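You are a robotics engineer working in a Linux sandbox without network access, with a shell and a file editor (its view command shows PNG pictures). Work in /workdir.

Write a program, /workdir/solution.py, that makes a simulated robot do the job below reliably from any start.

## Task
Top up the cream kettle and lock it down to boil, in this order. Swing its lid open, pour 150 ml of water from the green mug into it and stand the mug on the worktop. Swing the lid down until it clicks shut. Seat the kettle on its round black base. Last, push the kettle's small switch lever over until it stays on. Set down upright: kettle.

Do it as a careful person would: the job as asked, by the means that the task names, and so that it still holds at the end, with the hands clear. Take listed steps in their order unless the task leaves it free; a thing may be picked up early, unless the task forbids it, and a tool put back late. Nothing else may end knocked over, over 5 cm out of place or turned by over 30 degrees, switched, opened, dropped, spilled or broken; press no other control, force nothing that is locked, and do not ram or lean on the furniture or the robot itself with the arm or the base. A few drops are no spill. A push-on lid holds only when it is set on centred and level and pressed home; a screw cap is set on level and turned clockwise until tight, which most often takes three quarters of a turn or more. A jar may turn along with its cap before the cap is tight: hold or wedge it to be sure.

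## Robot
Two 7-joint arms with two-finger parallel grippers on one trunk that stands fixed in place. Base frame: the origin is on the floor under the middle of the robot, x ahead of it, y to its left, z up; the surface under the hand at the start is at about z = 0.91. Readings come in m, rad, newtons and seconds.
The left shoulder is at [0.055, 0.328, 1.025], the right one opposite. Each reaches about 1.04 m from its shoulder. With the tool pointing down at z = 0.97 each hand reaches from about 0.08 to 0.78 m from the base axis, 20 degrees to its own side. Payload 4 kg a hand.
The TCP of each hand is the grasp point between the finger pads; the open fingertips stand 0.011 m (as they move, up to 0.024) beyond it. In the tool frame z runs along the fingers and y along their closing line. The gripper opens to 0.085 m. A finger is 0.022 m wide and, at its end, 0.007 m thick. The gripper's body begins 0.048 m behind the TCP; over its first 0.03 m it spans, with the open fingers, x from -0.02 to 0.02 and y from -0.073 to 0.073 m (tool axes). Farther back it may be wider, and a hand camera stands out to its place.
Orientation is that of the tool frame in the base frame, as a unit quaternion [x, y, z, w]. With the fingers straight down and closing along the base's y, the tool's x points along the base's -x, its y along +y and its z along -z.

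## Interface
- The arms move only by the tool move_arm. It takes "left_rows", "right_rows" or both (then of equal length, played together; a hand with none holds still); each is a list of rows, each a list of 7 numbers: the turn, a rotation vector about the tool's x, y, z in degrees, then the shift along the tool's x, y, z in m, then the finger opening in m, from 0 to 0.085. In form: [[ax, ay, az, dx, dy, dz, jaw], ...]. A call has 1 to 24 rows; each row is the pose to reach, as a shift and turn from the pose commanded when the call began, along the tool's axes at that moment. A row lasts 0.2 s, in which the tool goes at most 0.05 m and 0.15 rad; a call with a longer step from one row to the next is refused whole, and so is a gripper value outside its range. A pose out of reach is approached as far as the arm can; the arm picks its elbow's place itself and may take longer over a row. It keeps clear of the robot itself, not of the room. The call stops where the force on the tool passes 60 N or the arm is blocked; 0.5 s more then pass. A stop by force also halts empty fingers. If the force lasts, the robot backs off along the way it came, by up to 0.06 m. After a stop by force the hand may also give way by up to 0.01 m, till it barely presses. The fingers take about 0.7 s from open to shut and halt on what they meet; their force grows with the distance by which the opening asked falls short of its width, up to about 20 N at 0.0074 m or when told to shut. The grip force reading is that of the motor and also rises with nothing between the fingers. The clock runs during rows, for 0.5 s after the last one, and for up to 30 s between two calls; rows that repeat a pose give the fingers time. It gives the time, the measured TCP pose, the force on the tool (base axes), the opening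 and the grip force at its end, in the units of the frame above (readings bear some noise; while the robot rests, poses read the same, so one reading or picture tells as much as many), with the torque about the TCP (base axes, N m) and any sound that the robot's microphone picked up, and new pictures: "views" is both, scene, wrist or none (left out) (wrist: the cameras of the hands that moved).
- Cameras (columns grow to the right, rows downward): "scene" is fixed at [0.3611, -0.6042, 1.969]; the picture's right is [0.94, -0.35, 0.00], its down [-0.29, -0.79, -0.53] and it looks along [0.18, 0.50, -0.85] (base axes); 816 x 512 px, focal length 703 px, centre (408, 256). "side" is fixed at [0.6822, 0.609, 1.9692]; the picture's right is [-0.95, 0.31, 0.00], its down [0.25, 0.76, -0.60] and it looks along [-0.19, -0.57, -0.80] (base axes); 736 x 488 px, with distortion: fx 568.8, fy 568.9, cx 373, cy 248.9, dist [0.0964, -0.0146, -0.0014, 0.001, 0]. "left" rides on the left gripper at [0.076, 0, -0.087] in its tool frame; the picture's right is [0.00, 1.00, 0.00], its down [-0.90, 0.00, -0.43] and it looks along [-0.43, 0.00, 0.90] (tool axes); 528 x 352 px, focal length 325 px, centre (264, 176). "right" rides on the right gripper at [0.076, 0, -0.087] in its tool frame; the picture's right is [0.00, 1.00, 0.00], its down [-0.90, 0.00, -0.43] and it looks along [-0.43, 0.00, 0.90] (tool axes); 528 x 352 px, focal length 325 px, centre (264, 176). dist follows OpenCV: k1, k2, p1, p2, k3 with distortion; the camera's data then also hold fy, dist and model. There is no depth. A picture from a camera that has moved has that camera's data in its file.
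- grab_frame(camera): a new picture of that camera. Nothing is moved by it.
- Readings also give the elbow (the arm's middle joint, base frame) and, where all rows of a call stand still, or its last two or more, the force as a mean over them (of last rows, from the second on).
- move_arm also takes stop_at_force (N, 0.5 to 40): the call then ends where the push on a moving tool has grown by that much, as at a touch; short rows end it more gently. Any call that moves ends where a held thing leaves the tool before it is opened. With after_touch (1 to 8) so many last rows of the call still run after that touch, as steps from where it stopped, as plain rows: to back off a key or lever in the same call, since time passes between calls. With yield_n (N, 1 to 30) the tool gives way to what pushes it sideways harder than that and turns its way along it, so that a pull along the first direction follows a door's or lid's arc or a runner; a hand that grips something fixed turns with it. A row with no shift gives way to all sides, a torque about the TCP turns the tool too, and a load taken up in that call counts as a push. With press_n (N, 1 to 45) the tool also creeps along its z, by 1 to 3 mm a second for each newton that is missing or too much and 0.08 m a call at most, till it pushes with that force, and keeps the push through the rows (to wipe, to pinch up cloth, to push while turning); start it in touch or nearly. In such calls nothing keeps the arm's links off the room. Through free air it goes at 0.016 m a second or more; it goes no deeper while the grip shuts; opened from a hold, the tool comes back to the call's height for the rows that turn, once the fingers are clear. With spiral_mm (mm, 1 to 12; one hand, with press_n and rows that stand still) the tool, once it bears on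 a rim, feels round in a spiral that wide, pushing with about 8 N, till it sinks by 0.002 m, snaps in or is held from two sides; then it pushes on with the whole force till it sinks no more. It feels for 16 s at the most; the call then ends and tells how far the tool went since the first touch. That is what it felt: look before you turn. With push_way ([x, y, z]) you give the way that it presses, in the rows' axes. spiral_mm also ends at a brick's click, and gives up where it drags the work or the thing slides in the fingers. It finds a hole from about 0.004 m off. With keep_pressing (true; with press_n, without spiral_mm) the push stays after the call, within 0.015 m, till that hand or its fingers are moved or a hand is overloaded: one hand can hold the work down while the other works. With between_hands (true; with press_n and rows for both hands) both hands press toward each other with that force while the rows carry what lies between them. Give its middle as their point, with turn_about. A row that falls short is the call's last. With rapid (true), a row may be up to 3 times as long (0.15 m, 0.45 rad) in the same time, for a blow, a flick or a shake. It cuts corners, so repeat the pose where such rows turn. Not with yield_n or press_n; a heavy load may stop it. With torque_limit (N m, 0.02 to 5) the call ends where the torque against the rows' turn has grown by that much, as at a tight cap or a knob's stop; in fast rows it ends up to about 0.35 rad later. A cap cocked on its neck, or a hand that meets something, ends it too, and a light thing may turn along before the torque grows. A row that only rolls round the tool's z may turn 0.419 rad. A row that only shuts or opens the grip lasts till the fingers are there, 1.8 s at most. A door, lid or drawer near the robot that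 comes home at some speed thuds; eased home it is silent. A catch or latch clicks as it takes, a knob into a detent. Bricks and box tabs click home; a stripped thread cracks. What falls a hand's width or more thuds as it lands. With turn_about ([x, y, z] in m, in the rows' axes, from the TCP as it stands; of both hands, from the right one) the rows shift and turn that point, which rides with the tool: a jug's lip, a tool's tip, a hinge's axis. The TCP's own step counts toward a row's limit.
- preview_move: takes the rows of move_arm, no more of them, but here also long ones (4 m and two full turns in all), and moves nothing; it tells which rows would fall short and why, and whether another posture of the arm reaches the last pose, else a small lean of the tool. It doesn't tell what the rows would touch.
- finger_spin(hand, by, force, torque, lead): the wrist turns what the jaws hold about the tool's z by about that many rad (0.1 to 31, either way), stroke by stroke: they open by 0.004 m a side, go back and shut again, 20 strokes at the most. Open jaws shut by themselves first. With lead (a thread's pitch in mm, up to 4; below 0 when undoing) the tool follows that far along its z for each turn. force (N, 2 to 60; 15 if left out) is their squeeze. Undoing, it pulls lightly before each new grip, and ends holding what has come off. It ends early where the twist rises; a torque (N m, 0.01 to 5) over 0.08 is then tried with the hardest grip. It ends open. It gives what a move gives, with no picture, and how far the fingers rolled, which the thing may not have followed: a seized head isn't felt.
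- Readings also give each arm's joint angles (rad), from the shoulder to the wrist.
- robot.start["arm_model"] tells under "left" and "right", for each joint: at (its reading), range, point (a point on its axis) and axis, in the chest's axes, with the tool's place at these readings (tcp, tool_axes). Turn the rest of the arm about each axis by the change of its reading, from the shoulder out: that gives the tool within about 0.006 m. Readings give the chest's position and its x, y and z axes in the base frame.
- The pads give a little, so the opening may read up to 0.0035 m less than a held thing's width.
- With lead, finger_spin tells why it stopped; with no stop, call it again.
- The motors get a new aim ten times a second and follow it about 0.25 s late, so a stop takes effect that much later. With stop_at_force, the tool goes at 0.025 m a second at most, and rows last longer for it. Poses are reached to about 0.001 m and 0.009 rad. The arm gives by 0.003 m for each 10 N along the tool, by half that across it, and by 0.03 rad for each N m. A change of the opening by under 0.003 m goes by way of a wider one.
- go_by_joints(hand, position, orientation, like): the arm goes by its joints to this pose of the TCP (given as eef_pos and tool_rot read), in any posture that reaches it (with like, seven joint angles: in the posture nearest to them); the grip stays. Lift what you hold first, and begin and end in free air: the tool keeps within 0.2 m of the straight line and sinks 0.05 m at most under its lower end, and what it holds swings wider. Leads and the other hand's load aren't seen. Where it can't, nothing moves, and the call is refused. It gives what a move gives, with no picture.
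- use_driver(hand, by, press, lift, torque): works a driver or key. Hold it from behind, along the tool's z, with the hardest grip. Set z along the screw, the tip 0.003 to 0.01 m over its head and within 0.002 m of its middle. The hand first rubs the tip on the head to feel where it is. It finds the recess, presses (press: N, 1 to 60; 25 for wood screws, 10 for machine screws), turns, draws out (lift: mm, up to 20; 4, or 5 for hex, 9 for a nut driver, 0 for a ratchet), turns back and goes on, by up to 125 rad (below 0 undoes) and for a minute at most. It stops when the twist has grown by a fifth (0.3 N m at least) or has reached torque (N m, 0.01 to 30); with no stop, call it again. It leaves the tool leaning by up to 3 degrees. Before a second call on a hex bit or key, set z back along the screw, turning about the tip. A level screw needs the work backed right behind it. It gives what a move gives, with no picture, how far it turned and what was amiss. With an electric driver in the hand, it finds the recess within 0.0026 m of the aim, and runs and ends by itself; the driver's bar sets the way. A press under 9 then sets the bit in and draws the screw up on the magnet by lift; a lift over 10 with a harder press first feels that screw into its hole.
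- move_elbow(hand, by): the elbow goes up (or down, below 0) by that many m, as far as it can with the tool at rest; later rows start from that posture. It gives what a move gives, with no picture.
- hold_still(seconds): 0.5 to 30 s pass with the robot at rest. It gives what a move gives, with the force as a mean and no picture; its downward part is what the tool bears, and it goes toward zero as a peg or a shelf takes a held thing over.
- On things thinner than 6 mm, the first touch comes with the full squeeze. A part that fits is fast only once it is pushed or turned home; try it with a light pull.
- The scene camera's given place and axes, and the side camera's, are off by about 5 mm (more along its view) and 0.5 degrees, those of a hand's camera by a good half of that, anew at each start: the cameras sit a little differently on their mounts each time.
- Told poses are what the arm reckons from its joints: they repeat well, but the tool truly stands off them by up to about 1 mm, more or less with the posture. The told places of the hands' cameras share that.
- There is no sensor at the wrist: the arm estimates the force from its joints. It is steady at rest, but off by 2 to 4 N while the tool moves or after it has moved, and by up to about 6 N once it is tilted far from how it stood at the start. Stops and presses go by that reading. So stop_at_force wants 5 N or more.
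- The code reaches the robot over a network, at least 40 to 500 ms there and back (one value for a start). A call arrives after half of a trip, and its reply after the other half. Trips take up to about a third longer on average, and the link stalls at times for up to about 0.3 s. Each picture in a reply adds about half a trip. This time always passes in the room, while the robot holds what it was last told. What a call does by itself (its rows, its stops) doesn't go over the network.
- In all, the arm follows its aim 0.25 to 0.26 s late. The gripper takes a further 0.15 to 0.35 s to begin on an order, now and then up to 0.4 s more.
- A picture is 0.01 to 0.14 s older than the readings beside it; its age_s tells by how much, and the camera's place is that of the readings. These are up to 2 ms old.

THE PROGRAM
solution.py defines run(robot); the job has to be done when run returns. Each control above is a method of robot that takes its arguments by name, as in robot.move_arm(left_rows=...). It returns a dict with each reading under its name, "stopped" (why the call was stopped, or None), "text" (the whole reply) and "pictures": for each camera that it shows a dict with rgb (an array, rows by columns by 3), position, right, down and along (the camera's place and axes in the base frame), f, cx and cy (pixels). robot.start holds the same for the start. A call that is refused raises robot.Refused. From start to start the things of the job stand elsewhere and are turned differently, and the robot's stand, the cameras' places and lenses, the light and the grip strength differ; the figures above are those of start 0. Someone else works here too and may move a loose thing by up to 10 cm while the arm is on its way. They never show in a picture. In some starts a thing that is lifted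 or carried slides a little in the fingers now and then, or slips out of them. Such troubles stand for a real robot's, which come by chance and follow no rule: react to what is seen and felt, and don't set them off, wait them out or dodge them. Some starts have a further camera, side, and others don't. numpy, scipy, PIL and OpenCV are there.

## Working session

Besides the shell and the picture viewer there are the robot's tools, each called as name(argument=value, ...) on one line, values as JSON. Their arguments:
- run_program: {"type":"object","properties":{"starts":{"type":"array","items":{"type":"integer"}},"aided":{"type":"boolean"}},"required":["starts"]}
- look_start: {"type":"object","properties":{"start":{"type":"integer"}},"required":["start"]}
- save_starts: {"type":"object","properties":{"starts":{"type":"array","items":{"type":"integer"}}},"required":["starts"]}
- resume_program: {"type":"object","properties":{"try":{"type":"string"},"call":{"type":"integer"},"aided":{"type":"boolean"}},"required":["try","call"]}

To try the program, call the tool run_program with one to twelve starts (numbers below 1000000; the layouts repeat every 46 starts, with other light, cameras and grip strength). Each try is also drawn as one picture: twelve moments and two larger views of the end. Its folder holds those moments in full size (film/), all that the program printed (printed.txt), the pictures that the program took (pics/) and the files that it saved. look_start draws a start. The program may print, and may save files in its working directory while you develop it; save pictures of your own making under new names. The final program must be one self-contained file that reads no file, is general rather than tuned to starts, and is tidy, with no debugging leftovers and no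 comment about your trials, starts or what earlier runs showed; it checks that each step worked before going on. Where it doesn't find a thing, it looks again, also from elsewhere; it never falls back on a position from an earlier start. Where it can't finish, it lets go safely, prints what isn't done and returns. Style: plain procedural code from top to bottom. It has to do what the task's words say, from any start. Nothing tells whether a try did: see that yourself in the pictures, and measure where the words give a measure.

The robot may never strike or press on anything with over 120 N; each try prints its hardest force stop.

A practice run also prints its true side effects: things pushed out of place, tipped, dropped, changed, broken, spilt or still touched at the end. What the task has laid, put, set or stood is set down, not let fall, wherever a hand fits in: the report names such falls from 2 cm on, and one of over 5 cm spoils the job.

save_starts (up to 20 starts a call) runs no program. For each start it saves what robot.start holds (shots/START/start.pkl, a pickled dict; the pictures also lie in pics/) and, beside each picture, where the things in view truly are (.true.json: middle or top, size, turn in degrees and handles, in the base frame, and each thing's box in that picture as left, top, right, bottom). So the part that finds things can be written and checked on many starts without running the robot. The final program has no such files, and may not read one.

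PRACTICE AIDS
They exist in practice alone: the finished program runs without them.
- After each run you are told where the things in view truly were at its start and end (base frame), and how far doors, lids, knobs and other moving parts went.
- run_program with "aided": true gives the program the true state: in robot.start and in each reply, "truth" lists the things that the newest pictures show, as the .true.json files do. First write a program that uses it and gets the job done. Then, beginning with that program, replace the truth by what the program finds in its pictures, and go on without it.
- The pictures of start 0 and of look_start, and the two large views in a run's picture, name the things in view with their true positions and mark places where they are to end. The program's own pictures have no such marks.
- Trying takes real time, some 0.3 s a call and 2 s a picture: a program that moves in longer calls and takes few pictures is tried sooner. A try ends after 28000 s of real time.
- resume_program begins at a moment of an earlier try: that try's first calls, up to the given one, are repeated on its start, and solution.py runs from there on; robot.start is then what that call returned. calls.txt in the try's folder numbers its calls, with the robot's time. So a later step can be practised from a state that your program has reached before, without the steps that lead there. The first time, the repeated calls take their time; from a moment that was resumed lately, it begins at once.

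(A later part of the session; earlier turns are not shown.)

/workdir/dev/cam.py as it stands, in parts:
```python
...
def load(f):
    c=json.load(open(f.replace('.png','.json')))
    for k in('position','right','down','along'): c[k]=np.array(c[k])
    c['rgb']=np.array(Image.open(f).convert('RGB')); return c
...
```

run_program(starts=[36,37,38,39,40,41,42,43,44,45])

```text
start 36: the program ran to its end; ended at 494 s after 229 calls; force stops 0; side effects: none; picture: runs/044_start36/film.png
truly, at the start (base frame, m): kettle lid middle [0.516, -0.332, 1.109], turned to -0.0 degrees (shut 0.0, open 82.0); mug middle [0.324, 0.203, 0.957], turned -171.0 degrees; kettle middle [0.543, -0.324, 1.008], turned 18.0 degrees; left kitchen unit worktop top [0.588, -0.097, 0.91], turned -90.0 degrees; kettle base top [0.632, 0.152, 0.927], turned 125.0 degrees; kettle switch middle [0.595, -0.409, 0.932], turned to -0.0 degrees (shut 0.0, open 14.0); microwave power dial middle [0.41, 0.427, 1.044], turned to 180.0 degrees (shut 0.0, open 180.0); microwave timer dial middle [0.41, 0.427, 0.947], turned to 0.0 degrees (shut 0.0, open 300.0); microwave door middle [0.438, 0.656, 0.991], turned to 0.0 degrees (shut 0.0, open 100.0); kettle base middle [0.632, 0.152, 0.921], turned -55.0 degrees
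truly, at the end (base frame, m): kettle lid middle [0.637, 0.15, 1.125], turned to -0.0 degrees (shut 0.0, open 82.0); mug middle [0.434, 0.135, 0.957], turned 41.0 degrees; kettle middle [0.65, 0.126, 1.024], turned -61.0 degrees; left kitchen unit worktop top [0.588, -0.097, 0.91], turned -90.0 degrees; kettle switch middle [0.578, 0.058, 0.939], turned to 14.0 degrees (shut 0.0, open 14.0); microwave power dial middle [0.41, 0.427, 1.044], turned to 180.0 degrees (shut 0.0, open 180.0); microwave timer dial middle [0.41, 0.427, 0.947], turned to 0.0 degrees (shut 0.0, open 300.0); microwave door middle [0.438, 0.656, 0.991], turned to 0.0 degrees (shut 0.0, open 100.0)
truly, parts that move: kettle lid turns from 0 (shut) to 82 (open) degrees: -0 at the start, -0 to 82 on the way, -0 at the end; kettle switch turns from 0 (shut) to 14 (open) degrees: -0 at the start, -0 to 14 on the way, 14 at the end; microwave power dial turns from 0 (shut) to 180 (open) degrees: 180 at the start, 180 to 180 on the way, 180 at the end; microwave timer dial turns from 0 (shut) to 300 (open) degrees: 0 at the start, 0 to 0 on the way, 0 at the end; microwave door turns from 0 (shut) to 100 (open) degrees: 0 at the start, 0 to 0 on the way, 0 at the end
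Done, with 151 ml poured.

start 37: the program ran to its end; ended at 457 s after 251 calls; force stops 0; side effects: none; picture: runs/044_start37/film.png
truly, at the start (base frame, m): kettle lid middle [0.726, -0.385, 1.109], turned to -0.0 degrees (shut 0.0, open 82.0); mug middle [0.433, 0.233, 0.957], turned 171.0 degrees; kettle middle [0.702, -0.369, 1.008], turned 148.0 degrees; left kitchen unit worktop top [0.538, -0.097, 0.91], turned -90.0 degrees; kettle base top [0.741, 0.134, 0.927], turned -9.0 degrees; kettle switch middle [0.733, -0.275, 0.932], turned to -0.0 degrees (shut 0.0, open 14.0); microwave power dial middle [0.36, 0.427, 1.044], turned to 180.0 degrees (shut 0.0, open 180.0); microwave timer dial middle [0.36, 0.427, 0.947], turned to 0.0 degrees (shut 0.0, open 300.0); kettle base middle [0.741, 0.134, 0.921], turned 171.0 degrees; microwave plug middle [0.822, 0.45, 1.22], turned -90.0 degrees; kettle base plug middle [0.838, -0.02, 1.08], turned -90.0 degrees; kettle base cord middle [0.783, -0.028, 0.949]; microwave cord middle [0.788, 0.504, 0.949]
truly, at the end (base frame, m): kettle lid middle [0.742, 0.131, 1.125], turned to -0.0 degrees (shut 0.0, open 82.0); mug middle [0.545, 0.194, 0.957], turned 41.0 degrees; kettle middle [0.746, 0.104, 1.024], turned -80.0 degrees; left kitchen unit worktop top [0.538, -0.097, 0.91], turned -90.0 degrees; kettle switch middle [0.656, 0.064, 0.939], turned to 14.0 degrees (shut 0.0, open 14.0); microwave power dial middle [0.36, 0.427, 1.044], turned to 180.0 degrees (shut 0.0, open 180.0); microwave timer dial middle [0.36, 0.427, 0.947], turned to 0.0 degrees (shut 0.0, open 300.0); microwave door middle [0.388, 0.656, 0.991], turned to 0.0 degrees (shut 0.0, open 100.0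); microwave plug middle [0.822, 0.45, 1.22], turned -90.0 degrees
truly, parts that move: kettle lid turns from 0 (shut) to 82 (open) degrees: -0 at the start, -0 to 82 on the way, -0 at the end; kettle switch turns from 0 (shut) to 14 (open) degrees: -0 at the start, -0 to 14 on the way, 14 at the end; microwave power dial turns from 0 (shut) to 180 (open) degrees: 180 at the start, 180 to 180 on the way, 180 at the end; microwave timer dial turns from 0 (shut) to 300 (open) degrees: 0 at the start, 0 to 0 on the way, 0 at the end; microwave door turns from 0 (shut) to 100 (open) degrees: 0 at the start, 0 to 0 on the way, 0 at the end; tap spout turns from 0 (shut) to 60 (open) degrees: 0 at the start, 0 to 0 on the way, 0 at the end
Done, with 149 ml poured.

start 38: the program ran to its end; ended at 394 s after 224 calls; force stops 0; side effects: none; picture: runs/044_start38/film.png
truly, at the start (base frame, m): kettle lid middle [0.588, -0.193, 1.109], turned to -0.0 degrees (shut 0.0, open 82.0); mug middle [0.486, 0.067, 0.957], turned 144.0 degrees; kettle middle [0.571, -0.215, 1.008], turned -127.0 degrees; left kitchen unit worktop top [0.638, 0.003, 0.91], turned -90.0 degrees; kettle base top [0.755, 0.17, 0.927], turned 107.0 degrees; kettle switch middle [0.479, -0.177, 0.932], turned to -0.0 degrees (shut 0.0, open 14.0); microwave power dial middle [0.46, 0.527, 1.044], turned to 180.0 degrees (shut 0.0, open 180.0); microwave timer dial middle [0.46, 0.527, 0.947], turned to 0.0 degrees (shut 0.0, open 300.0)
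truly, at the end (base frame, m): kettle lid middle [0.756, 0.166, 1.125], turned to -0.0 degrees (shut 0.0, open 82.0); mug middle [0.544, 0.189, 0.957], turned 40.0 degrees; kettle middle [0.759, 0.139, 1.024], turned -81.0 degrees; left kitchen unit worktop top [0.638, 0.003, 0.91], turned -90.0 degrees; kettle switch middle [0.668, 0.101, 0.939], turned to 14.0 degrees (shut 0.0, open 14.0); microwave power dial middle [0.46, 0.527, 1.044], turned to 180.0 degrees (shut 0.0, open 180.0); microwave timer dial middle [0.46, 0.527, 0.947], turned to 0.0 degrees (shut 0.0, open 300.0)
truly, parts that move: kettle lid turns from 0 (shut) to 82 (open) degrees: -0 at the start, -0 to 82 on the way, -0 at the end; kettle switch turns from 0 (shut) to 14 (open) degrees: -0 at the start, -0 to 14 on the way, 14 at the end; microwave power dial turns from 0 (shut) to 180 (open) degrees: 180 at the start, 180 to 180 on the way, 180 at the end; microwave timer dial turns from 0 (shut) to 300 (open) degrees: 0 at the start, 0 to 0 on the way, 0 at the end
Done, with 145 ml poured.

start 39: the program ran to its end; ended at 411 s after 225 calls; force stops 0; side effects: none; picture: runs/044_start39/film.png
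truly, at the start (base frame, m): kettle lid middle [0.541, -0.306, 1.109], turned to -0.0 degrees (shut 0.0, open 82.0); mug middle [0.417, 0.103, 0.957], turned -32.0 degrees; kettle middle [0.516, -0.319, 1.008], turned -152.0 degrees; left kitchen unit worktop top [0.538, -0.097, 0.91], turned -90.0 degrees; kettle base top [0.631, 0.156, 0.927], turned 44.0 degrees; kettle switch middle [0.45, -0.245, 0.932], turned to -0.0 degrees (shut 0.0, open 14.0); microwave power dial middle [0.36, 0.427, 1.044], turned to 180.0 degrees (shut 0.0, open 180.0); kettle base middle [0.631, 0.156, 0.921], turned -136.0 degrees; microwave timer dial middle [0.36, 0.427, 0.947], turned to 0.0 degrees (shut 0.0, open 300.0); microwave plug middle [0.822, 0.45, 1.22], turned -90.0 degrees; kettle base cord middle [0.778, 0.006, 0.942]; kettle base plug middle [0.838, -0.02, 1.08], turned -90.0 degrees; microwave cord middle [0.788, 0.504, 0.949]
truly, at the end (base frame, m): kettle lid middle [0.634, 0.151, 1.125], turned to -0.0 degrees (shut 0.0, open 82.0); mug middle [0.434, 0.135, 0.957], turned 45.0 degrees; kettle middle [0.647, 0.127, 1.024], turned -61.0 degrees; left kitchen unit worktop top [0.538, -0.097, 0.91], turned -90.0 degrees; kettle switch middle [0.575, 0.059, 0.939], turned to 14.0 degrees (shut 0.0, open 14.0); microwave power dial middle [0.36, 0.427, 1.044], turned to 180.0 degrees (shut 0.0, open 180.0); microwave timer dial middle [0.36, 0.427, 0.947], turned to 0.0 degrees (shut 0.0, open 300.0); microwave door middle [0.388, 0.656, 0.991], turned to 0.0 degrees (shut 0.0, open 100.0); microwave plug middle [0.822, 0.45, 1.22], turned -90.0 degrees
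truly, parts that move: kettle lid turns from 0 (shut) to 82 (open) degrees: -0 at the start, -0 to 81.9 on the way, -0 at the end; kettle switch turns from 0 (shut) to 14 (open) degrees: -0 at the start, -0 to 14 on the way, 14 at the end; microwave power dial turns from 0 (shut) to 180 (open) degrees: 180 at the start, 180 to 180 on the way, 180 at the end; microwave timer dial turns from 0 (shut) to 300 (open) degrees: 0 at the start, 0 to 0 on the way, 0 at the end; microwave door turns from 0 (shut) to 100 (open) degrees: 0 at the start, 0 to 0 on the way, 0 at the end
Done, with 145 ml poured.

start 40: the program ran to its end; ended at 344 s after 196 calls; force stops 0; side effects: none; picture: runs/044_start40/film.png
truly, at the start (base frame, m): kettle lid middle [0.572, -0.068, 1.109], turned to -0.0 degrees (shut 0.0, open 82.0); mug middle [0.509, 0.21, 0.957], turned 35.0 degrees; kettle middle [0.577, -0.096, 1.008], turned -79.0 degrees; left kitchen unit worktop top [0.688, 0.053, 0.91], turned -90.0 degrees; kettle base top [0.734, 0.237, 0.927], turned 88.0 degrees; kettle switch middle [0.486, -0.137, 0.932], turned to -0.0 degrees (shut 0.0, open 14.0); microwave power dial middle [0.51, 0.577, 1.044], turned to 180.0 degrees (shut 0.0, open 180.0); microwave timer dial middle [0.51, 0.577, 0.947], turned to 0.0 degrees (shut 0.0, open 300.0); kettle base middle [0.734, 0.237, 0.921], turned -92.0 degrees
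truly, at the end (base frame, m): kettle lid middle [0.737, 0.236, 1.125], turned to -0.0 degrees (shut 0.0, open 82.0); mug middle [0.509, 0.212, 0.957], turned 36.0 degrees; kettle middle [0.751, 0.211, 1.024], turned -60.0 degrees; left kitchen unit worktop top [0.688, 0.053, 0.91], turned -90.0 degrees; kettle switch middle [0.68, 0.143, 0.939], turned to 14.0 degrees (shut 0.0, open 14.0); microwave power dial middle [0.51, 0.577, 1.044], turned to 180.0 degrees (shut 0.0, open 180.0); microwave timer dial middle [0.51, 0.577, 0.947], turned to 0.0 degrees (shut 0.0, open 300.0)
truly, parts that move: kettle lid turns from 0 (shut) to 82 (open) degrees: -0 at the start, -0 to 82 on the way, -0 at the end; kettle switch turns from 0 (shut) to 14 (open) degrees: -0 at the start, -0 to 14 on the way, 14 at the end; microwave power dial turns from 0 (shut) to 180 (open) degrees: 180 at the start, 180 to 180 on the way, 180 at the end; microwave timer dial turns from 0 (shut) to 300 (open) degrees: 0 at the start, 0 to 0 on the way, 0 at the end
Done, with 147 ml poured.

start 41: the program ran to its end; ended at 405 s after 227 calls; force stops 0; side effects: none; picture: runs/044_start41/film.png
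truly, at the start (base frame, m): kettle lid middle [0.672, -0.299, 1.109], turned to -0.0 degrees (shut 0.0, open 82.0); mug middle [0.397, 0.007, 0.957], turned 154.0 degrees; kettle middle [0.696, -0.314, 1.008], turned -30.0 degrees; left kitchen unit worktop top [0.588, -0.047, 0.91], turned -90.0 degrees; kettle base top [0.715, 0.165, 0.927], turned 18.0 degrees; kettle switch middle [0.668, -0.409, 0.932], turned to -0.0 degrees (shut 0.0, open 14.0); microwave power dial middle [0.41, 0.477, 1.044], turned to 180.0 degrees (shut 0.0, open 180.0); microwave timer dial middle [0.41, 0.477, 0.947], turned to 0.0 degrees (shut 0.0, open 300.0); microwave door middle [0.438, 0.706, 0.991], turned to 0.0 degrees (shut 0.0, open 100.0); kettle base middle [0.715, 0.165, 0.921], turned -162.0 degrees
truly, at the end (base frame, m): kettle lid middle [0.715, 0.161, 1.125], turned to -0.0 degrees (shut 0.0, open 82.0); mug middle [0.488, 0.191, 0.957], turned 37.0 degrees; kettle middle [0.719, 0.134, 1.024], turned -80.0 degrees; left kitchen unit worktop top [0.588, -0.047, 0.91], turned -90.0 degrees; kettle switch middle [0.629, 0.094, 0.939], turned to 14.0 degrees (shut 0.0, open 14.0); microwave power dial middle [0.41, 0.477, 1.044], turned to 180.0 degrees (shut 0.0, open 180.0); microwave timer dial middle [0.41, 0.477, 0.947], turned to 0.0 degrees (shut 0.0, open 300.0); microwave door middle [0.438, 0.706, 0.991], turned to 0.0 degrees (shut 0.0, open 100.0)
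truly, parts that move: kettle lid turns from 0 (shut) to 82 (open) degrees: -0 at the start, -0 to 82 on the way, -0 at the end; kettle switch turns from 0 (shut) to 14 (open) degrees: -0 at the start, -0 to 14 on the way, 14 at the end; microwave power dial turns from 0 (shut) to 180 (open) degrees: 180 at the start, 180 to 180 on the way, 180 at the end; microwave timer dial turns from 0 (shut) to 300 (open) degrees: 0 at the start, 0 to 0 on the way, 0 at the end; microwave door turns from 0 (shut) to 100 (open) degrees: 0 at the start, 0 to 0 on the way, 0 at the end; tap spout turns from 0 (shut) to 60 (open) degrees: 0 at the start, 0 to 0 on the way, 0 at the end
Done, with 142 ml poured.

start 42: the program ran to its end; ended at 498 s after 226 calls; force stops 0; side effects: none; picture: runs/044_start42/film.png
truly, at the start (base frame, m): kettle lid middle [0.679, -0.312, 1.109], turned to -0.0 degrees (shut 0.0, open 82.0); mug middle [0.276, 0.079, 0.957], turned -65.0 degrees; kettle middle [0.651, -0.307, 1.008], turned 172.0 degrees; kettle base top [0.662, 0.266, 0.927], turned 176.0 degrees; kettle switch middle [0.641, -0.208, 0.932], turned to -0.0 degrees (shut 0.0, open 14.0); microwave power dial middle [0.36, 0.527, 1.044], turned to 180.0 degrees (shut 0.0, open 180.0); microwave timer dial middle [0.36, 0.527, 0.947], turned to 0.0 degrees (shut 0.0, open 300.0); kettle base middle [0.662, 0.266, 0.921], turned -4.0 degrees; kettle base cord middle [0.763, 0.221, 0.968]; microwave door middle [0.388, 0.756, 0.991], turned to 0.0 degrees (shut 0.0, open 100.0)
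truly, at the end (base frame, m): kettle lid middle [0.664, 0.264, 1.125], turned to -0.0 degrees (shut 0.0, open 82.0); mug middle [0.488, 0.25, 0.957], turned 41.0 degrees; kettle middle [0.677, 0.239, 1.024], turned -60.0 degrees; left kitchen unit worktop top [0.538, 0.003, 0.91], turned -90.0 degrees; kettle switch middle [0.606, 0.171, 0.938], turned to 14.0 degrees (shut 0.0, open 14.0); microwave power dial middle [0.36, 0.527, 1.044], turned to 180.0 degrees (shut 0.0, open 180.0); tap spout middle [0.7, -0.67, 1.182], turned to 0.0 degrees (shut 0.0, open 60.0); microwave timer dial middle [0.36, 0.527, 0.947], turned to 0.0 degrees (shut 0.0, open 300.0); microwave plug middle [0.822, 0.55, 1.22], turned -90.0 degrees
truly, parts that move: kettle lid turns from 0 (shut) to 82 (open) degrees: -0 at the start, -0 to 82 on the way, -0 at the end; kettle switch turns from 0 (shut) to 14 (open) degrees: -0 at the start, -0 to 14 on the way, 14 at the end; microwave power dial turns from 0 (shut) to 180 (open) degrees: 180 at the start, 180 to 180 on the way, 180 at the end; microwave timer dial turns from 0 (shut) to 300 (open) degrees: 0 at the start, 0 to 0 on the way, 0 at the end; microwave door turns from 0 (shut) to 100 (open) degrees: 0 at the start, 0 to 0 on the way, 0 at the end; tap spout turns from 0 (shut) to 60 (open) degrees: 0 at the start, 0 to 0 on the way, 0 at the end
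Done, with 145 ml poured.

start 43: the program ran to its end; ended at 368 s after 195 calls; force stops 0; side effects: none; picture: runs/044_start43/film.png
truly, at the start (base frame, m): kettle lid middle [0.547, -0.354, 1.109], turned to -0.0 degrees (shut 0.0, open 82.0); mug middle [0.368, 0.061, 0.957], turned -98.0 degrees; kettle middle [0.526, -0.336, 1.008], turned 140.0 degrees; left kitchen unit worktop top [0.588, -0.047, 0.91], turned -90.0 degrees; kettle base top [0.626, 0.102, 0.927], turned 114.0 degrees; kettle switch middle [0.57, -0.246, 0.932], turned to -0.0 degrees (shut 0.0, open 14.0); microwave power dial middle [0.41, 0.477, 1.044], turned to 180.0 degrees (shut 0.0, open 180.0); microwave timer dial middle [0.41, 0.477, 0.947], turned to 0.0 degrees (shut 0.0, open 300.0); microwave door middle [0.438, 0.706, 0.991], turned to 0.0 degrees (shut 0.0, open 100.0); kettle base middle [0.626, 0.102, 0.921], turned -66.0 degrees
truly, at the end (base frame, m): kettle lid middle [0.629, 0.099, 1.125], turned to -0.0 degrees (shut 0.0, open 82.0); mug middle [0.366, 0.062, 0.957], turned -99.0 degrees; kettle middle [0.642, 0.075, 1.024], turned -60.0 degrees; left kitchen unit worktop top [0.588, -0.047, 0.91], turned -90.0 degrees; kettle switch middle [0.571, 0.007, 0.939], turned to 14.0 degrees (shut 0.0, open 14.0); microwave power dial middle [0.41, 0.477, 1.044], turned to 180.0 degrees (shut 0.0, open 180.0); microwave timer dial middle [0.41, 0.477, 0.947], turned to 0.0 degrees (shut 0.0, open 300.0); microwave door middle [0.438, 0.706, 0.991], turned to 0.0 degrees (shut 0.0, open 100.0)
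truly, parts that move: kettle lid turns from 0 (shut) to 82 (open) degrees: -0 at the start, -0 to 82 on the way, -0 at the end; kettle switch turns from 0 (shut) to 14 (open) degrees: -0 at the start, -0 to 14 on the way, 14 at the end; microwave power dial turns from 0 (shut) to 180 (open) degrees: 180 at the start, 180 to 180 on the way, 180 at the end; microwave timer dial turns from 0 (shut) to 300 (open) degrees: 0 at the start, 0 to 0 on the way, 0 at the end; microwave door turns from 0 (shut) to 100 (open) degrees: 0 at the start, 0 to 0 on the way, 0 at the end
Done, with 146 ml poured.

start 44: the program ran to its end; ended at 370 s after 198 calls; force stops 0; side effects: none; picture: runs/044_start44/film.png
truly, at the start (base frame, m): kettle lid middle [0.819, -0.249, 1.109], turned to -0.0 degrees (shut 0.0, open 82.0); mug middle [0.458, -0.02, 0.957], turned 37.0 degrees; kettle middle [0.816, -0.277, 1.008], turned -96.0 degrees; left kitchen unit worktop top [0.588, -0.097, 0.91], turned -90.0 degrees; kettle base top [0.758, 0.194, 0.927], turned -98.0 degrees; kettle switch middle [0.717, -0.291, 0.932], turned to -0.0 degrees (shut 0.0, open 14.0); microwave power dial middle [0.41, 0.427, 1.044], turned to 180.0 degrees (shut 0.0, open 180.0); microwave timer dial middle [0.41, 0.427, 0.947], turned to 0.0 degrees (shut 0.0, open 300.0); microwave door middle [0.438, 0.656, 0.991], turned to 0.0 degrees (shut 0.0, open 100.0)
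truly, at the end (base frame, m): kettle lid middle [0.773, 0.193, 1.128], turned to -0.0 degrees (shut 0.0, open 82.0); mug middle [0.458, -0.02, 0.957], turned 38.0 degrees; kettle middle [0.758, 0.165, 1.028], turned -112.0 degrees; left kitchen unit worktop top [0.588, -0.097, 0.91], turned -90.0 degrees; kettle switch middle [0.656, 0.176, 0.947], turned to 14.0 degrees (shut 0.0, open 14.0); microwave power dial middle [0.41, 0.427, 1.044], turned to 180.0 degrees (shut 0.0, open 180.0); microwave timer dial middle [0.41, 0.427, 0.947], turned to 0.0 degrees (shut 0.0, open 300.0); microwave door middle [0.438, 0.656, 0.991], turned to 0.0 degrees (shut 0.0, open 100.0)
truly, parts that move: kettle lid turns from 0 (shut) to 82 (open) degrees: -0 at the start, -0 to 82 on the way, -0 at the end; kettle switch turns from 0 (shut) to 14 (open) degrees: -0 at the start, -0 to 14 on the way, 14 at the end; microwave power dial turns from 0 (shut) to 180 (open) degrees: 180 at the start, 180 to 180 on the way, 180 at the end; microwave timer dial turns from 0 (shut) to 300 (open) degrees: 0 at the start, 0 to 0 on the way, 0 at the end; microwave door turns from 0 (shut) to 100 (open) degrees: 0 at the start, 0 to 0 on the way, 0 at the end; tap spout turns from 0 (shut) to 60 (open) degrees: 0 at the start, 0 to 0 on the way, 0 at the end
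Done, with 150 ml poured.

start 45: the program ran to its end; ended at 681 s after 346 calls; force stops 0; side effects: kettle base was pushed out of place; picture: runs/044_start45/film.png
truly, at the start (base frame, m): kettle lid middle [0.521, -0.213, 1.109], turned to -0.0 degrees (shut 0.0, open 82.0); mug middle [0.457, 0.238, 0.957], turned 72.0 degrees; kettle middle [0.547, -0.225, 1.008], turned -25.0 degrees; left kitchen unit worktop top [0.638, -0.047, 0.91], turned -90.0 degrees; kettle base top [0.806, 0.247, 0.927], turned -95.0 degrees; kettle switch middle [0.528, -0.323, 0.932], turned to -0.0 degrees (shut 0.0, open 14.0); microwave power dial middle [0.46, 0.477, 1.044], turned to 180.0 degrees (shut 0.0, open 180.0); microwave timer dial middle [0.46, 0.477, 0.947], turned to 0.0 degrees (shut 0.0, open 300.0); microwave door middle [0.488, 0.706, 0.991], turned to 0.0 degrees (shut 0.0, open 100.0)
truly, at the end (base frame, m): kettle lid middle [0.864, 0.258, 1.129], turned to -0.0 degrees (shut 0.0, open 82.0); mug middle [0.456, 0.24, 0.957], turned 73.0 degrees; kettle middle [0.882, 0.242, 1.027], turned -53.0 degrees; left kitchen unit worktop top [0.638, -0.047, 0.91], turned -90.0 degrees; kettle switch middle [0.819, 0.169, 0.946], turned to 0.0 degrees (shut 0.0, open 14.0); microwave power dial middle [0.46, 0.477, 1.044], turned to 180.0 degrees (shut 0.0, open 180.0); microwave timer dial middle [0.46, 0.477, 0.947], turned to 0.0 degrees (shut 0.0, open 300.0); microwave door middle [0.488, 0.706, 0.991], turned to 0.0 degrees (shut 0.0, open 100.0)
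truly, parts that move: kettle lid turns from 0 (shut) to 82 (open) degrees: -0 at the start, -0 to 82 on the way, -0 at the end; kettle switch turns from 0 (shut) to 14 (open) degrees: -0 at the start, -0 to -0 on the way, 0 at the end; microwave power dial turns from 0 (shut) to 180 (open) degrees: 180 at the start, 180 to 180 on the way, 180 at the end; microwave timer dial turns from 0 (shut) to 300 (open) degrees: 0 at the start, 0 to 0 on the way, 0 at the end; microwave door turns from 0 (shut) to 100 (open) degrees: 0 at the start, 0 to 0 on the way, 0 at the end
Could not seat the kettle: the kettle does not hang on the fingers
Could not seat the kettle: the kettle does not hang on the fingers
Could not seat the kettle: the kettle does not hang on the fingers
Could not seat the kettle: the left hand was stopped: stopped in row 23 (left hand): the arm was blocked (hand on something outside); the commanded pose is now the measured one
Could not seat the kettle: the kettle does not hang on the fingers
Could not seat the kettle: neither hand can get at the kettle
Could not seat the kettle: neither hand can get at the kettle
Could not seat the kettle: neither hand can get at the kettle
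Not done: seat the kettle, switch it on
```

View /workdir/runs/044_start45/film.png

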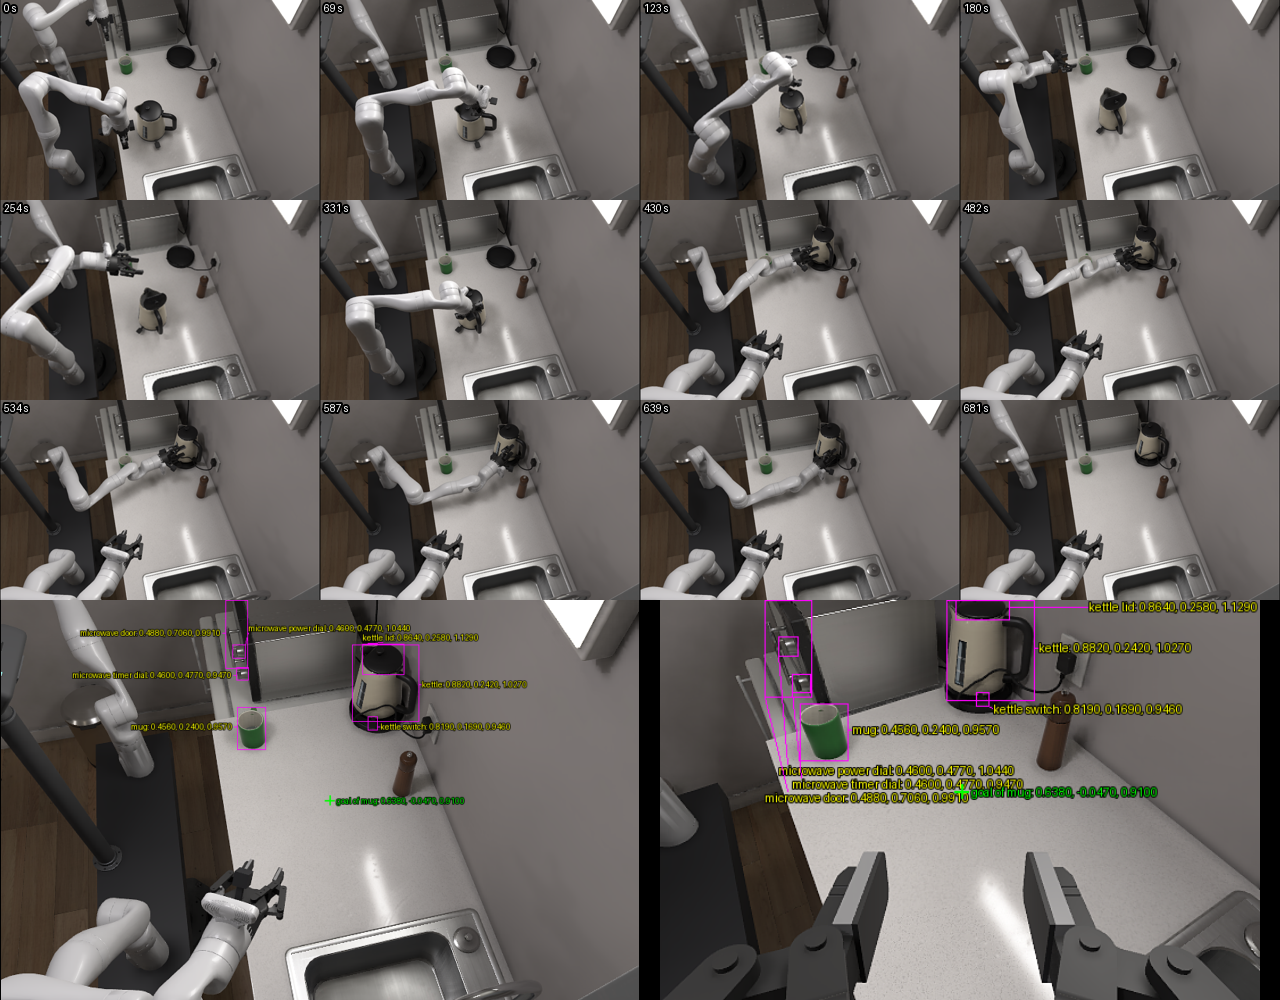

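View /workdir/runs/044_start44/film.png

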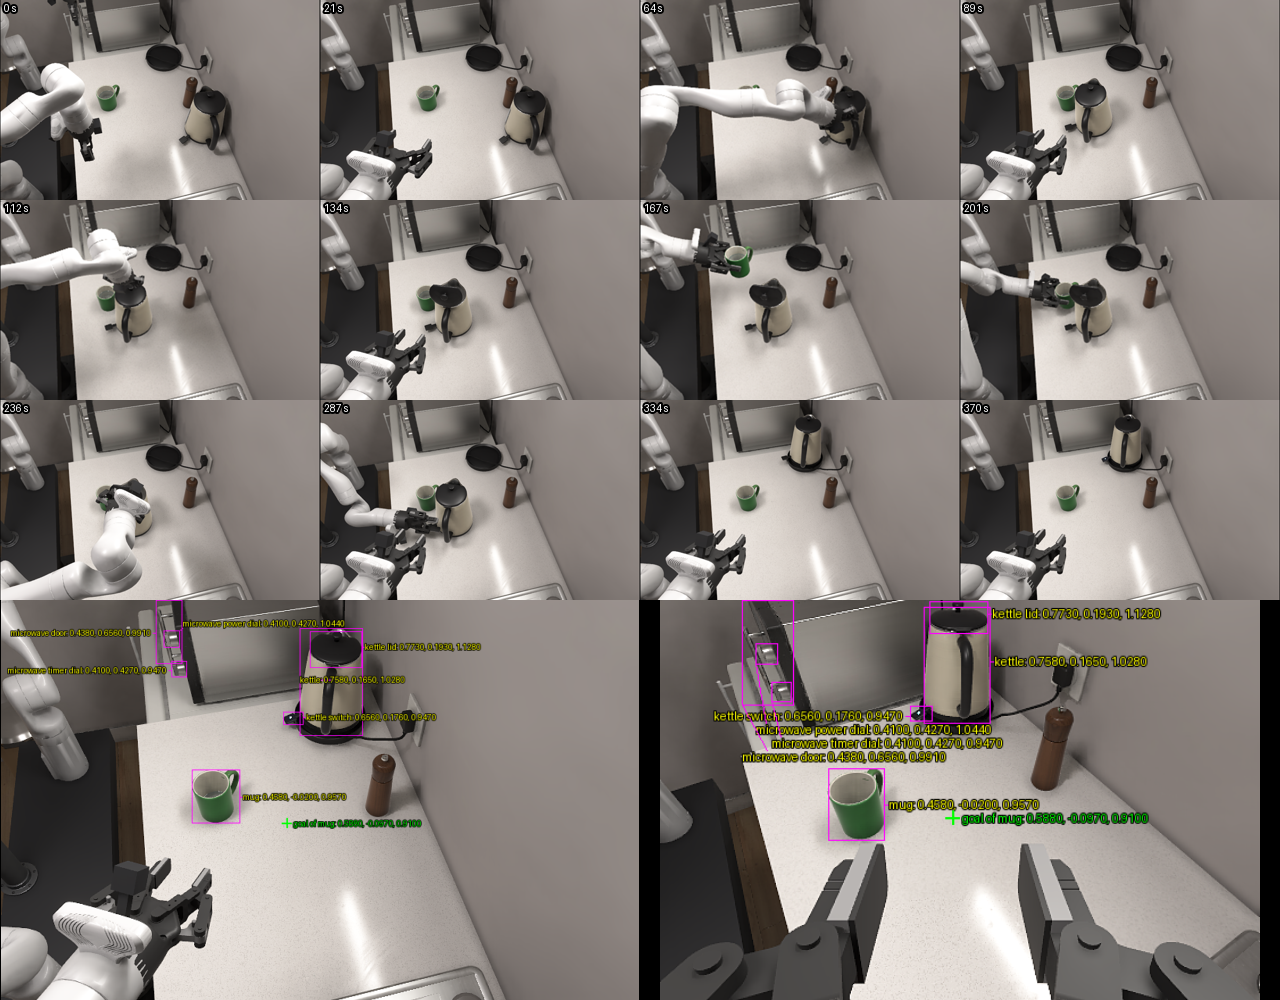

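```bash
cd /workdir/runs/044_start45; ls; ls pics | wc -l; ls pics | sed -n 1,8p; ls film; sed -n 95,175p calls.txt | cut -c1-170
```

```text
calls.txt
film
film.png
pics
printed.txt
solution.py
338
000_left.json
000_left.png
000_right.json
000_right.png
000_scene.json
000_scene.png
000_side.json
000_side.png
00_0s.png
01_69s.png
02_123s.png
03_180s.png
04_254s.png
05_331s.png
06_430s.png
07_482s.png
08_534s.png
09_587s.png
10_639s.png
11_681s.png
95 226.1 s move_arm
96 228.3 s hold_still
97 228.5 s grab_frame
98 234.1 s move_arm
99 236.4 s move_arm
100 241.2 s move_arm
101 241.4 s grab_frame
102 243.1 s move_arm
103 245.2 s move_arm
104 246.5 s move_arm
105 249.0 s move_arm
106 254.0 s go_by_joints
107 258.2 s go_by_joints
108 262.4 s go_by_joints
109 263.7 s hold_still
110 263.9 s grab_frame
111 264.2 s grab_frame
112 264.5 s grab_frame
113 264.9 s grab_frame
114 269.7 s move_arm
115 273.2 s go_by_joints
116 276.5 s go_by_joints
117 278.8 s go_by_joints
118 280.1 s hold_still
119 280.3 s grab_frame
120 280.6 s grab_frame
121 280.9 s grab_frame
122 281.2 s grab_frame
123 285.7 s move_arm
124 285.9 s grab_frame
125 286.2 s grab_frame
126 286.5 s grab_frame
127 286.9 s grab_frame
128 290.5 s move_arm
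129 292.7 s move_arm
130 298.1 s move_arm
131 299.8 s move_arm
132 302.9 s move_arm
133 305.6 s move_arm
134 311.8 s go_by_joints
135 313.1 s hold_still
136 313.3 s grab_frame
137 313.6 s grab_frame
138 314.0 s grab_frame
139 314.3 s grab_frame
140 318.6 s move_arm
141 322.9 s go_by_joints
142 324.2 s hold_still
143 324.4 s grab_frame
144 324.8 s grab_frame
145 325.1 s grab_frame
146 325.4 s grab_frame
147 330.6 s move_arm
148 330.8 s grab_frame
149 331.1 s grab_frame
150 331.4 s grab_frame
151 331.8 s grab_frame
152 335.8 s move_arm
153 337.3 s move_arm
154 341.4 s move_arm
155 342.9 s move_arm
156 345.6 s move_arm
157 349.6 s go_by_joints
158 350.9 s hold_still
159 351.1 s grab_frame
160 351.5 s grab_frame
161 351.8 s grab_frame
162 352.1 s grab_frame
163 356.1 s move_arm
164 363.2 s go_by_joints
165 366.3 s go_by_joints
166 367.6 s hold_still
167 367.8 s grab_frame
168 368.1 s grab_frame
169 368.5 s grab_frame
170 368.8 s grab_frame
171 373.2 s move_arm
172 373.4 s grab_frame
173 373.7 s grab_frame
174 374.0 s grab_frame
175 374.3 s grab_frame
```

```bash
cd /workdir/runs/044_start45; sed -n 176,235p calls.txt | tr '\n' ';' | sed 's/ s / /g; s/grab_frame/G/g; s/move_arm/M/g; s/go_by_joints/J/g; s/hold_still/H/g'; echo; ls pics | grep png | sed -n 60,120p | tr '\n' ' '; cat pics/000_scene.json | head -c 700; echo; cat ../../dev/mont.py; cat ../../dev/t_plan.py | head -30
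```

```text
176 378.5 M;177 380.0 M;178 385.5 M;179 386.4 M;180 386.6 G;181 386.9 G;182 387.2 G;183 387.6 G;184 392.3 M;185 395.8 M;186 396.0 G;187 396.4 G;188 396.7 G;189 397.0 G;190 400.5 M;191 404.0 M;192 405.3 M;193 407.8 M;194 409.9 J;195 415.8 J;196 417.1 H;197 417.3 G;198 417.6 G;199 418.0 G;200 418.3 G;201 421.2 M;202 426.9 J;203 428.9 J;204 430.2 H;205 430.4 G;206 430.7 G;207 431.0 G;208 431.4 G;209 435.7 M;210 435.9 G;211 436.2 G;212 436.5 G;213 436.8 G;214 440.9 M;215 442.2 M;216 447.5 M;217 448.4 M;218 453.9 M;219 456.1 M;220 457.6 M;221 460.2 M;222 462.5 J;223 467.9 J;224 469.2 H;225 469.5 G;226 469.8 G;227 470.1 G;228 470.4 G;229 473.2 M;230 476.7 J;231 480.9 J;232 482.1 H;233 482.3 G;234 482.7 G;235 483.0 G;
143_left.png 144_side.png 146_scene.png 147_right.png 148_left.png 149_side.png 159_scene.png 160_right.png 161_left.png 162_side.png 166_scene.png 167_right.png 168_left.png 169_side.png 171_scene.png 172_right.png 173_left.png 174_side.png 183_scene.png 184_right.png 185_left.png 186_side.png 191_scene.png 192_right.png 193_left.png 194_side.png 196_scene.png 197_right.png 198_left.png 199_side.png 204_scene.png 205_right.png 206_left.png 207_side.png 210_scene.png 211_right.png 212_left.png 213_side.png 222_scene.png 223_right.png 224_left.png 225_side.png 230_scene.png 231_right.png 232_left.png 233_side.png 235_scene.png 236_right.png 237_left.png 238_side.png 251_scene.png 252_right.png 253_left.png 254_side.png 259_scene.png 260_right.png 261_left.png 262_side.png 264_scene.png 265_right.png 266_left.png {"position": [0.4208, -0.869, 2.2636], "right": [0.9749, -0.2227, 0.0], "down": [-0.1885, -0.8252, -0.5325], "along": [0.1186, 0.5191, -0.8464], "f": 703.4, "cx": 408.0, "cy": 256.0, "age_s": 0.123}
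import sys
from PIL import Image, ImageDraw
def mont(files,out,cols=3,scale=1.0):
    ims=[Image.open(f).convert('RGB') if isinstance(f,str) else Image.fromarray(f) for f in files]
    ims=[i.resize((int(i.width*scale),int(i.height*scale)),Image.LANCZOS) for i in ims]
    w=max(i.width for i in ims);h=max(i.height for i in ims)
    M=Image.new('RGB',(w*cols,h*((len(ims)+cols-1)//cols)))
    for k,i in enumerate(ims):
        if isinstance(files[k],str): ImageDraw.Draw(i).text((3,3),files[k].split('/')[-1],fill=(255,255,0))
        M.paste(i,(w*(k%cols),h*(k//cols)))
    M.save(out)
if __name__=='__main__':
    mont(sys.argv[4:],sys.argv[1],int(sys.argv[2]),float(sys.argv[3]))
import sys,time; sys.path.insert(0,'/workdir/dev')
from mock import *
S=load_solution()
def bot_of(s):
    S.TRUTH.clear(); bot=S.wake(S.Spy(Mock(S,s))); bot.things=S.true_things(); bot.joints=dict(bot.rest); return bot
if __name__=='__main__':
  for s in map(int,sys.argv[1:]):
    bot=bot_of(s); T=bot.things; out=[]
    def tm(name,f):
        t=time.time(); r=f(); out.append(f"{name} {getattr(r,'hand','-')[0]} {getattr(r,'cost',0):.1f} ({time.time()-t:.1f})"); return r
    tm('lid',lambda:S.best_plan(bot,S.plan_lid,0,S.LID_OPEN)); p=tm('pour',lambda:S.best_plan(bot,S.plan_pour))
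    lv=tm('lev',lambda:S.lever_costs(bot)); tm('carry',lambda:S.best_plan(bot,S.plan_carry,lv))
    print(s,'K',S.place(T['kettle'])[:2].round(2),round(np.degrees(S.yaw_of(T['kettle']))),'M',S.place(T['mug'])[:2].round(2),round(np.degrees(S.yaw_of(T['mug']))),'B',S.place(T['base'])[:2].round(2),*out,''.join(str(min(9,int(c))) if np.isfinite(c) else '.' for c in lv.values()),flush=True)
```

```bash
cd /workdir/dev; cat > crop.py <<'EOF'
# crop.py out x y z half cols files... : crops of the program's pictures round a point
import sys,json,numpy as np
from PIL import Image,ImageDraw
out=sys.argv[1]; P=np.array(list(map(float,sys.argv[2:5]))); half=float(sys.argv[5]); cols=int(sys.argv[6]); F=sys.argv[7:]; N=min(1280//cols,480)
M=Image.new('RGB',(N*cols,N*((len(F)+cols-1)//cols)))
for k,f in enumerate(F):
    f='/workdir/runs/'+f if not f.startswith('/') else f
    c=json.load(open(f+'.json')); d=P-c['position']; z=d@c['along']; u=c['cx']+c['f']*(d@c['right'])/z; v=c['cy']+c['f']*(d@c['down'])/z; h=c['f']*half/z
    im=Image.open(f+'.png').convert('RGB').transform((N,N),Image.EXTENT,(u-h,v-h,u+h,v+h),Image.BICUBIC).point(lambda x:255*(x/255)**0.6)
    ImageDraw.Draw(im).text((3,3),f.split('/')[-3][-8:]+' '+f.split('/')[-1],fill=(255,255,0)); M.paste(im,(N*(k%cols),N*(k//cols)))
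M.save(out)
EOF
p=044_start45/pics; python3 crop.py /workdir/view/a.png 0.806 0.247 0.95 0.17 4 $p/159_scene $p/160_right $p/161_left $p/162_side $p/171_scene $p/172_right $p/173_left $p/174_side $p/183_scene $p/184_right $p/185_left $p/186_side
```

```text
(no output)
```

View /workdir/view/a.png

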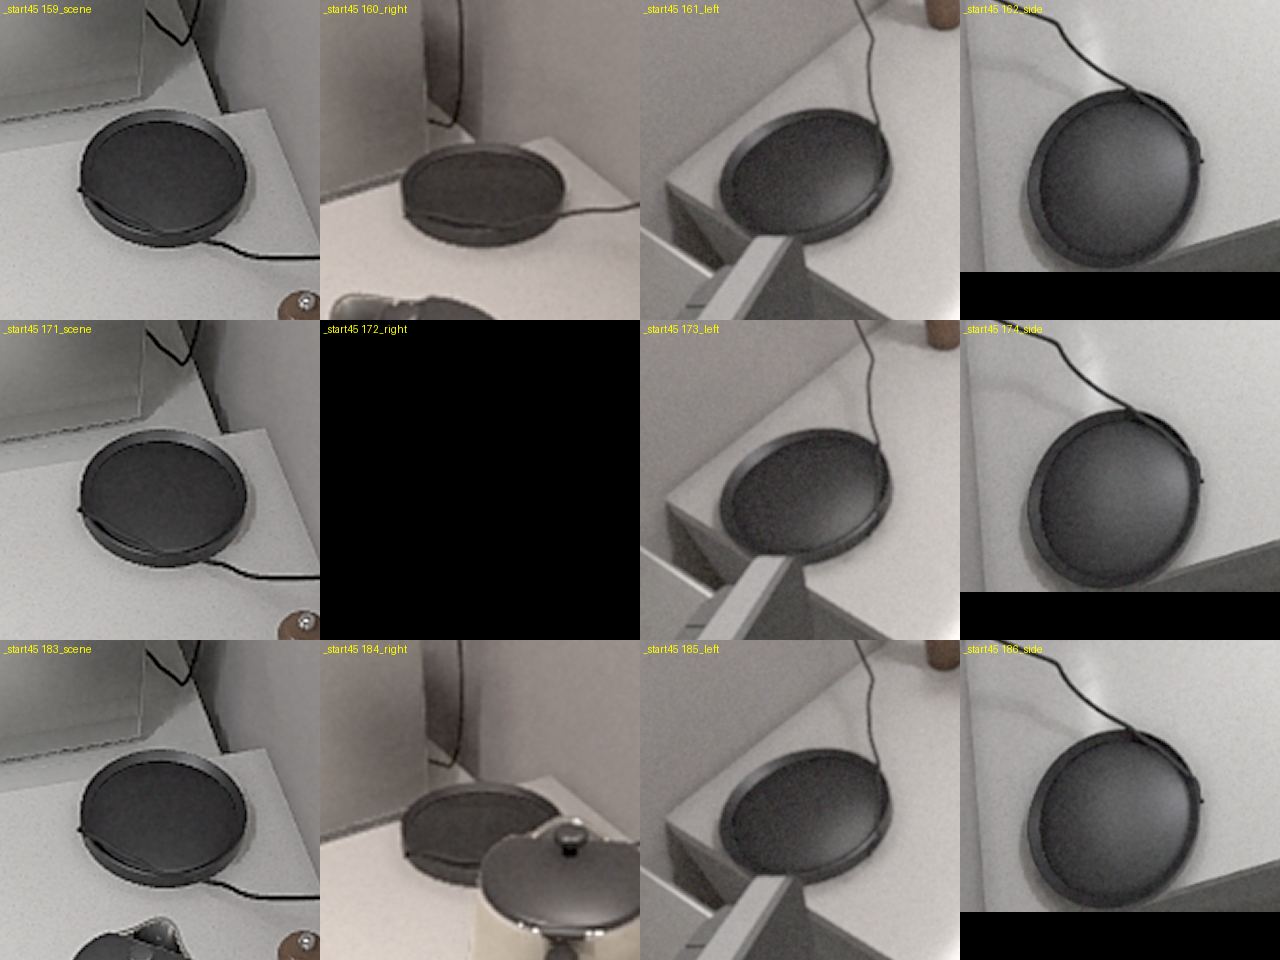

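```bash
cd /workdir/dev; p=044_start45/pics; python3 crop.py /workdir/view/a.png 0.806 0.247 0.99 0.17 4 $p/210_scene $p/211_right $p/212_left $p/213_side $p/222_scene $p/223_right $p/224_left $p/225_side $p/251_scene $p/252_right $p/253_left $p/254_side; ls /workdir/dev/src_v*/; grep -n "def nudge" -A32 -r /workdir/dev/src_v*/70_job.py | cut -d- -f3- | tail -60
```

```text
/workdir/dev/src_v1/:
10_head.py
20_geom.py
30_arm.py
40_move.py
50_see.py
60_plan.py
70_job.py

/workdir/dev/src_v2/:
10_head.py
20_geom.py
30_arm.py
40_move.py
50_see.py
60_plan.py
70_job.py

/workdir/dev/src_v3/:
10_head.py
20_geom.py
30_arm.py
40_move.py
50_see.py
60_plan.py
70_job.py

/workdir/dev/src_v4/:
10_head.py
20_geom.py
30_arm.py
40_move.py
50_see.py
60_plan.py
70_job.py

/workdir/dev/src_v5/:
10_head.py
20_geom.py
30_arm.py
40_move.py
50_see.py
60_plan.py
70_job.py

/workdir/dev/src_v6/:
10_head.py
20_geom.py
30_arm.py
40_move.py
50_see.py
60_plan.py
70_job.py

/workdir/dev/src_v7/:
10_head.py
20_geom.py
30_arm.py
40_move.py
50_see.py
60_plan.py
70_job.py

/workdir/dev/src_v8/:
10_head.py
20_geom.py
30_arm.py
40_move.py
50_see.py
60_plan.py
70_job.py

/workdir/dev/src_v9/:
10_head.py
20_geom.py
30_arm.py
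40_move.py
50_see.py
60_plan.py
70_job.py
    bot.aim[hand], bot.plan = bot.tool[hand], None
    glide(bot, hand, [path[5]], speed=0.06)
    survey(bot)


def hooking_poses(kettle, side):
    """The tool's poses from the slack fingers in the handle to those that just bear the kettle."""
    return [kettle @ hook_grip(side, roll) for roll in np.linspace(0, HOOK_ROLL, 5)]


def steer_kettle(bot, base, offset, leeway):
    """Bring the hanging kettle just over the base's rim, at an offset from its middle; gives how far it had to go."""
    hand, expected = bot.plan.hand, held(bot)
    kettle = look(bot, "base", base, leeway, kettle=expected).get("kettle", expected)
    shift = place(bot.things["base"]) + offset + (BASE_RIM_Z + 0.006) * UP - place(kettle)
    glide(bot, hand, [make_pose(shift) @ bot.aim[hand]], speed=0.03)
    return np.linalg.norm(shift)


def carry_kettle(bot, plan):
    """Hook the kettle and set it on its base; after a setback it is taken back to where it stood."""
    base = bot.things["base"]
    path = reach(bot, plan, "kettle")
    hand, spot, way_back = plan.hand, bot.things["kettle"], []
    set_jaw(bot, hand, JAW_OPEN)
    unladen = bot.force[hand][2]

/workdir/dev/src_v3/70_job.py:201:def nudge_base(bot, plan):
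    """Press a fingertip into the base's dish and draw the base along."""
    path, hand = reach(bot, plan, "base"), plan.hand
    bot.nudges += 1
    feel(bot, hand, [raised(path[3], -0.003)], 6, speed=0.01)
    stroke = in_steps([bot.aim[hand], make_pose(place(path[4] - path[3])) @ bot.aim[hand]], 0.006, 1)
    play(bot, hand, stroke, press_n=9, push_way=(-UP @ bot.aim[hand][:3, :3]).tolist())
    bot.aim[hand], bot.plan = bot.tool[hand], None
    glide(bot, hand, [path[5]], speed=0.06)
    survey(bot)


def hooking_poses(kettle, side):
    """The tool's poses from the slack fingers in the handle to those that just bear the kettle."""
    return [kettle @ hook_grip(side, roll) for roll in np.linspace(0, HOOK_ROLL, 5)]


def steer_kettle(bot, base, offset, leeway):
    """Bring the hanging kettle just over the base's rim, at an offset from its middle; gives how far it had to go."""
    hand, expected = bot.plan.hand, held(bot)
    kettle = look(bot, "base", base, leeway, kettle=expected).get("kettle", expected)
    shift = place(bot.things["base"]) + offset + HOVER_Z * UP - place(kettle)
    glide(bot, hand, [make_pose(shift) @ bot.aim[hand]], speed=0.03)
    return np.linalg.norm(shift)


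def carry_kettle(bot, plan):
    """Hook the kettle and set it on its base; after a setback it is taken back to where it stood."""
    base = bot.things["base"]
    path = reach(bot, plan, "kettle")
    hand, spot, way_back = plan.hand, bot.things["kettle"], []
    set_jaw(bot, hand, JAW_OPEN)
    unladen = bot.force[hand][2]
```

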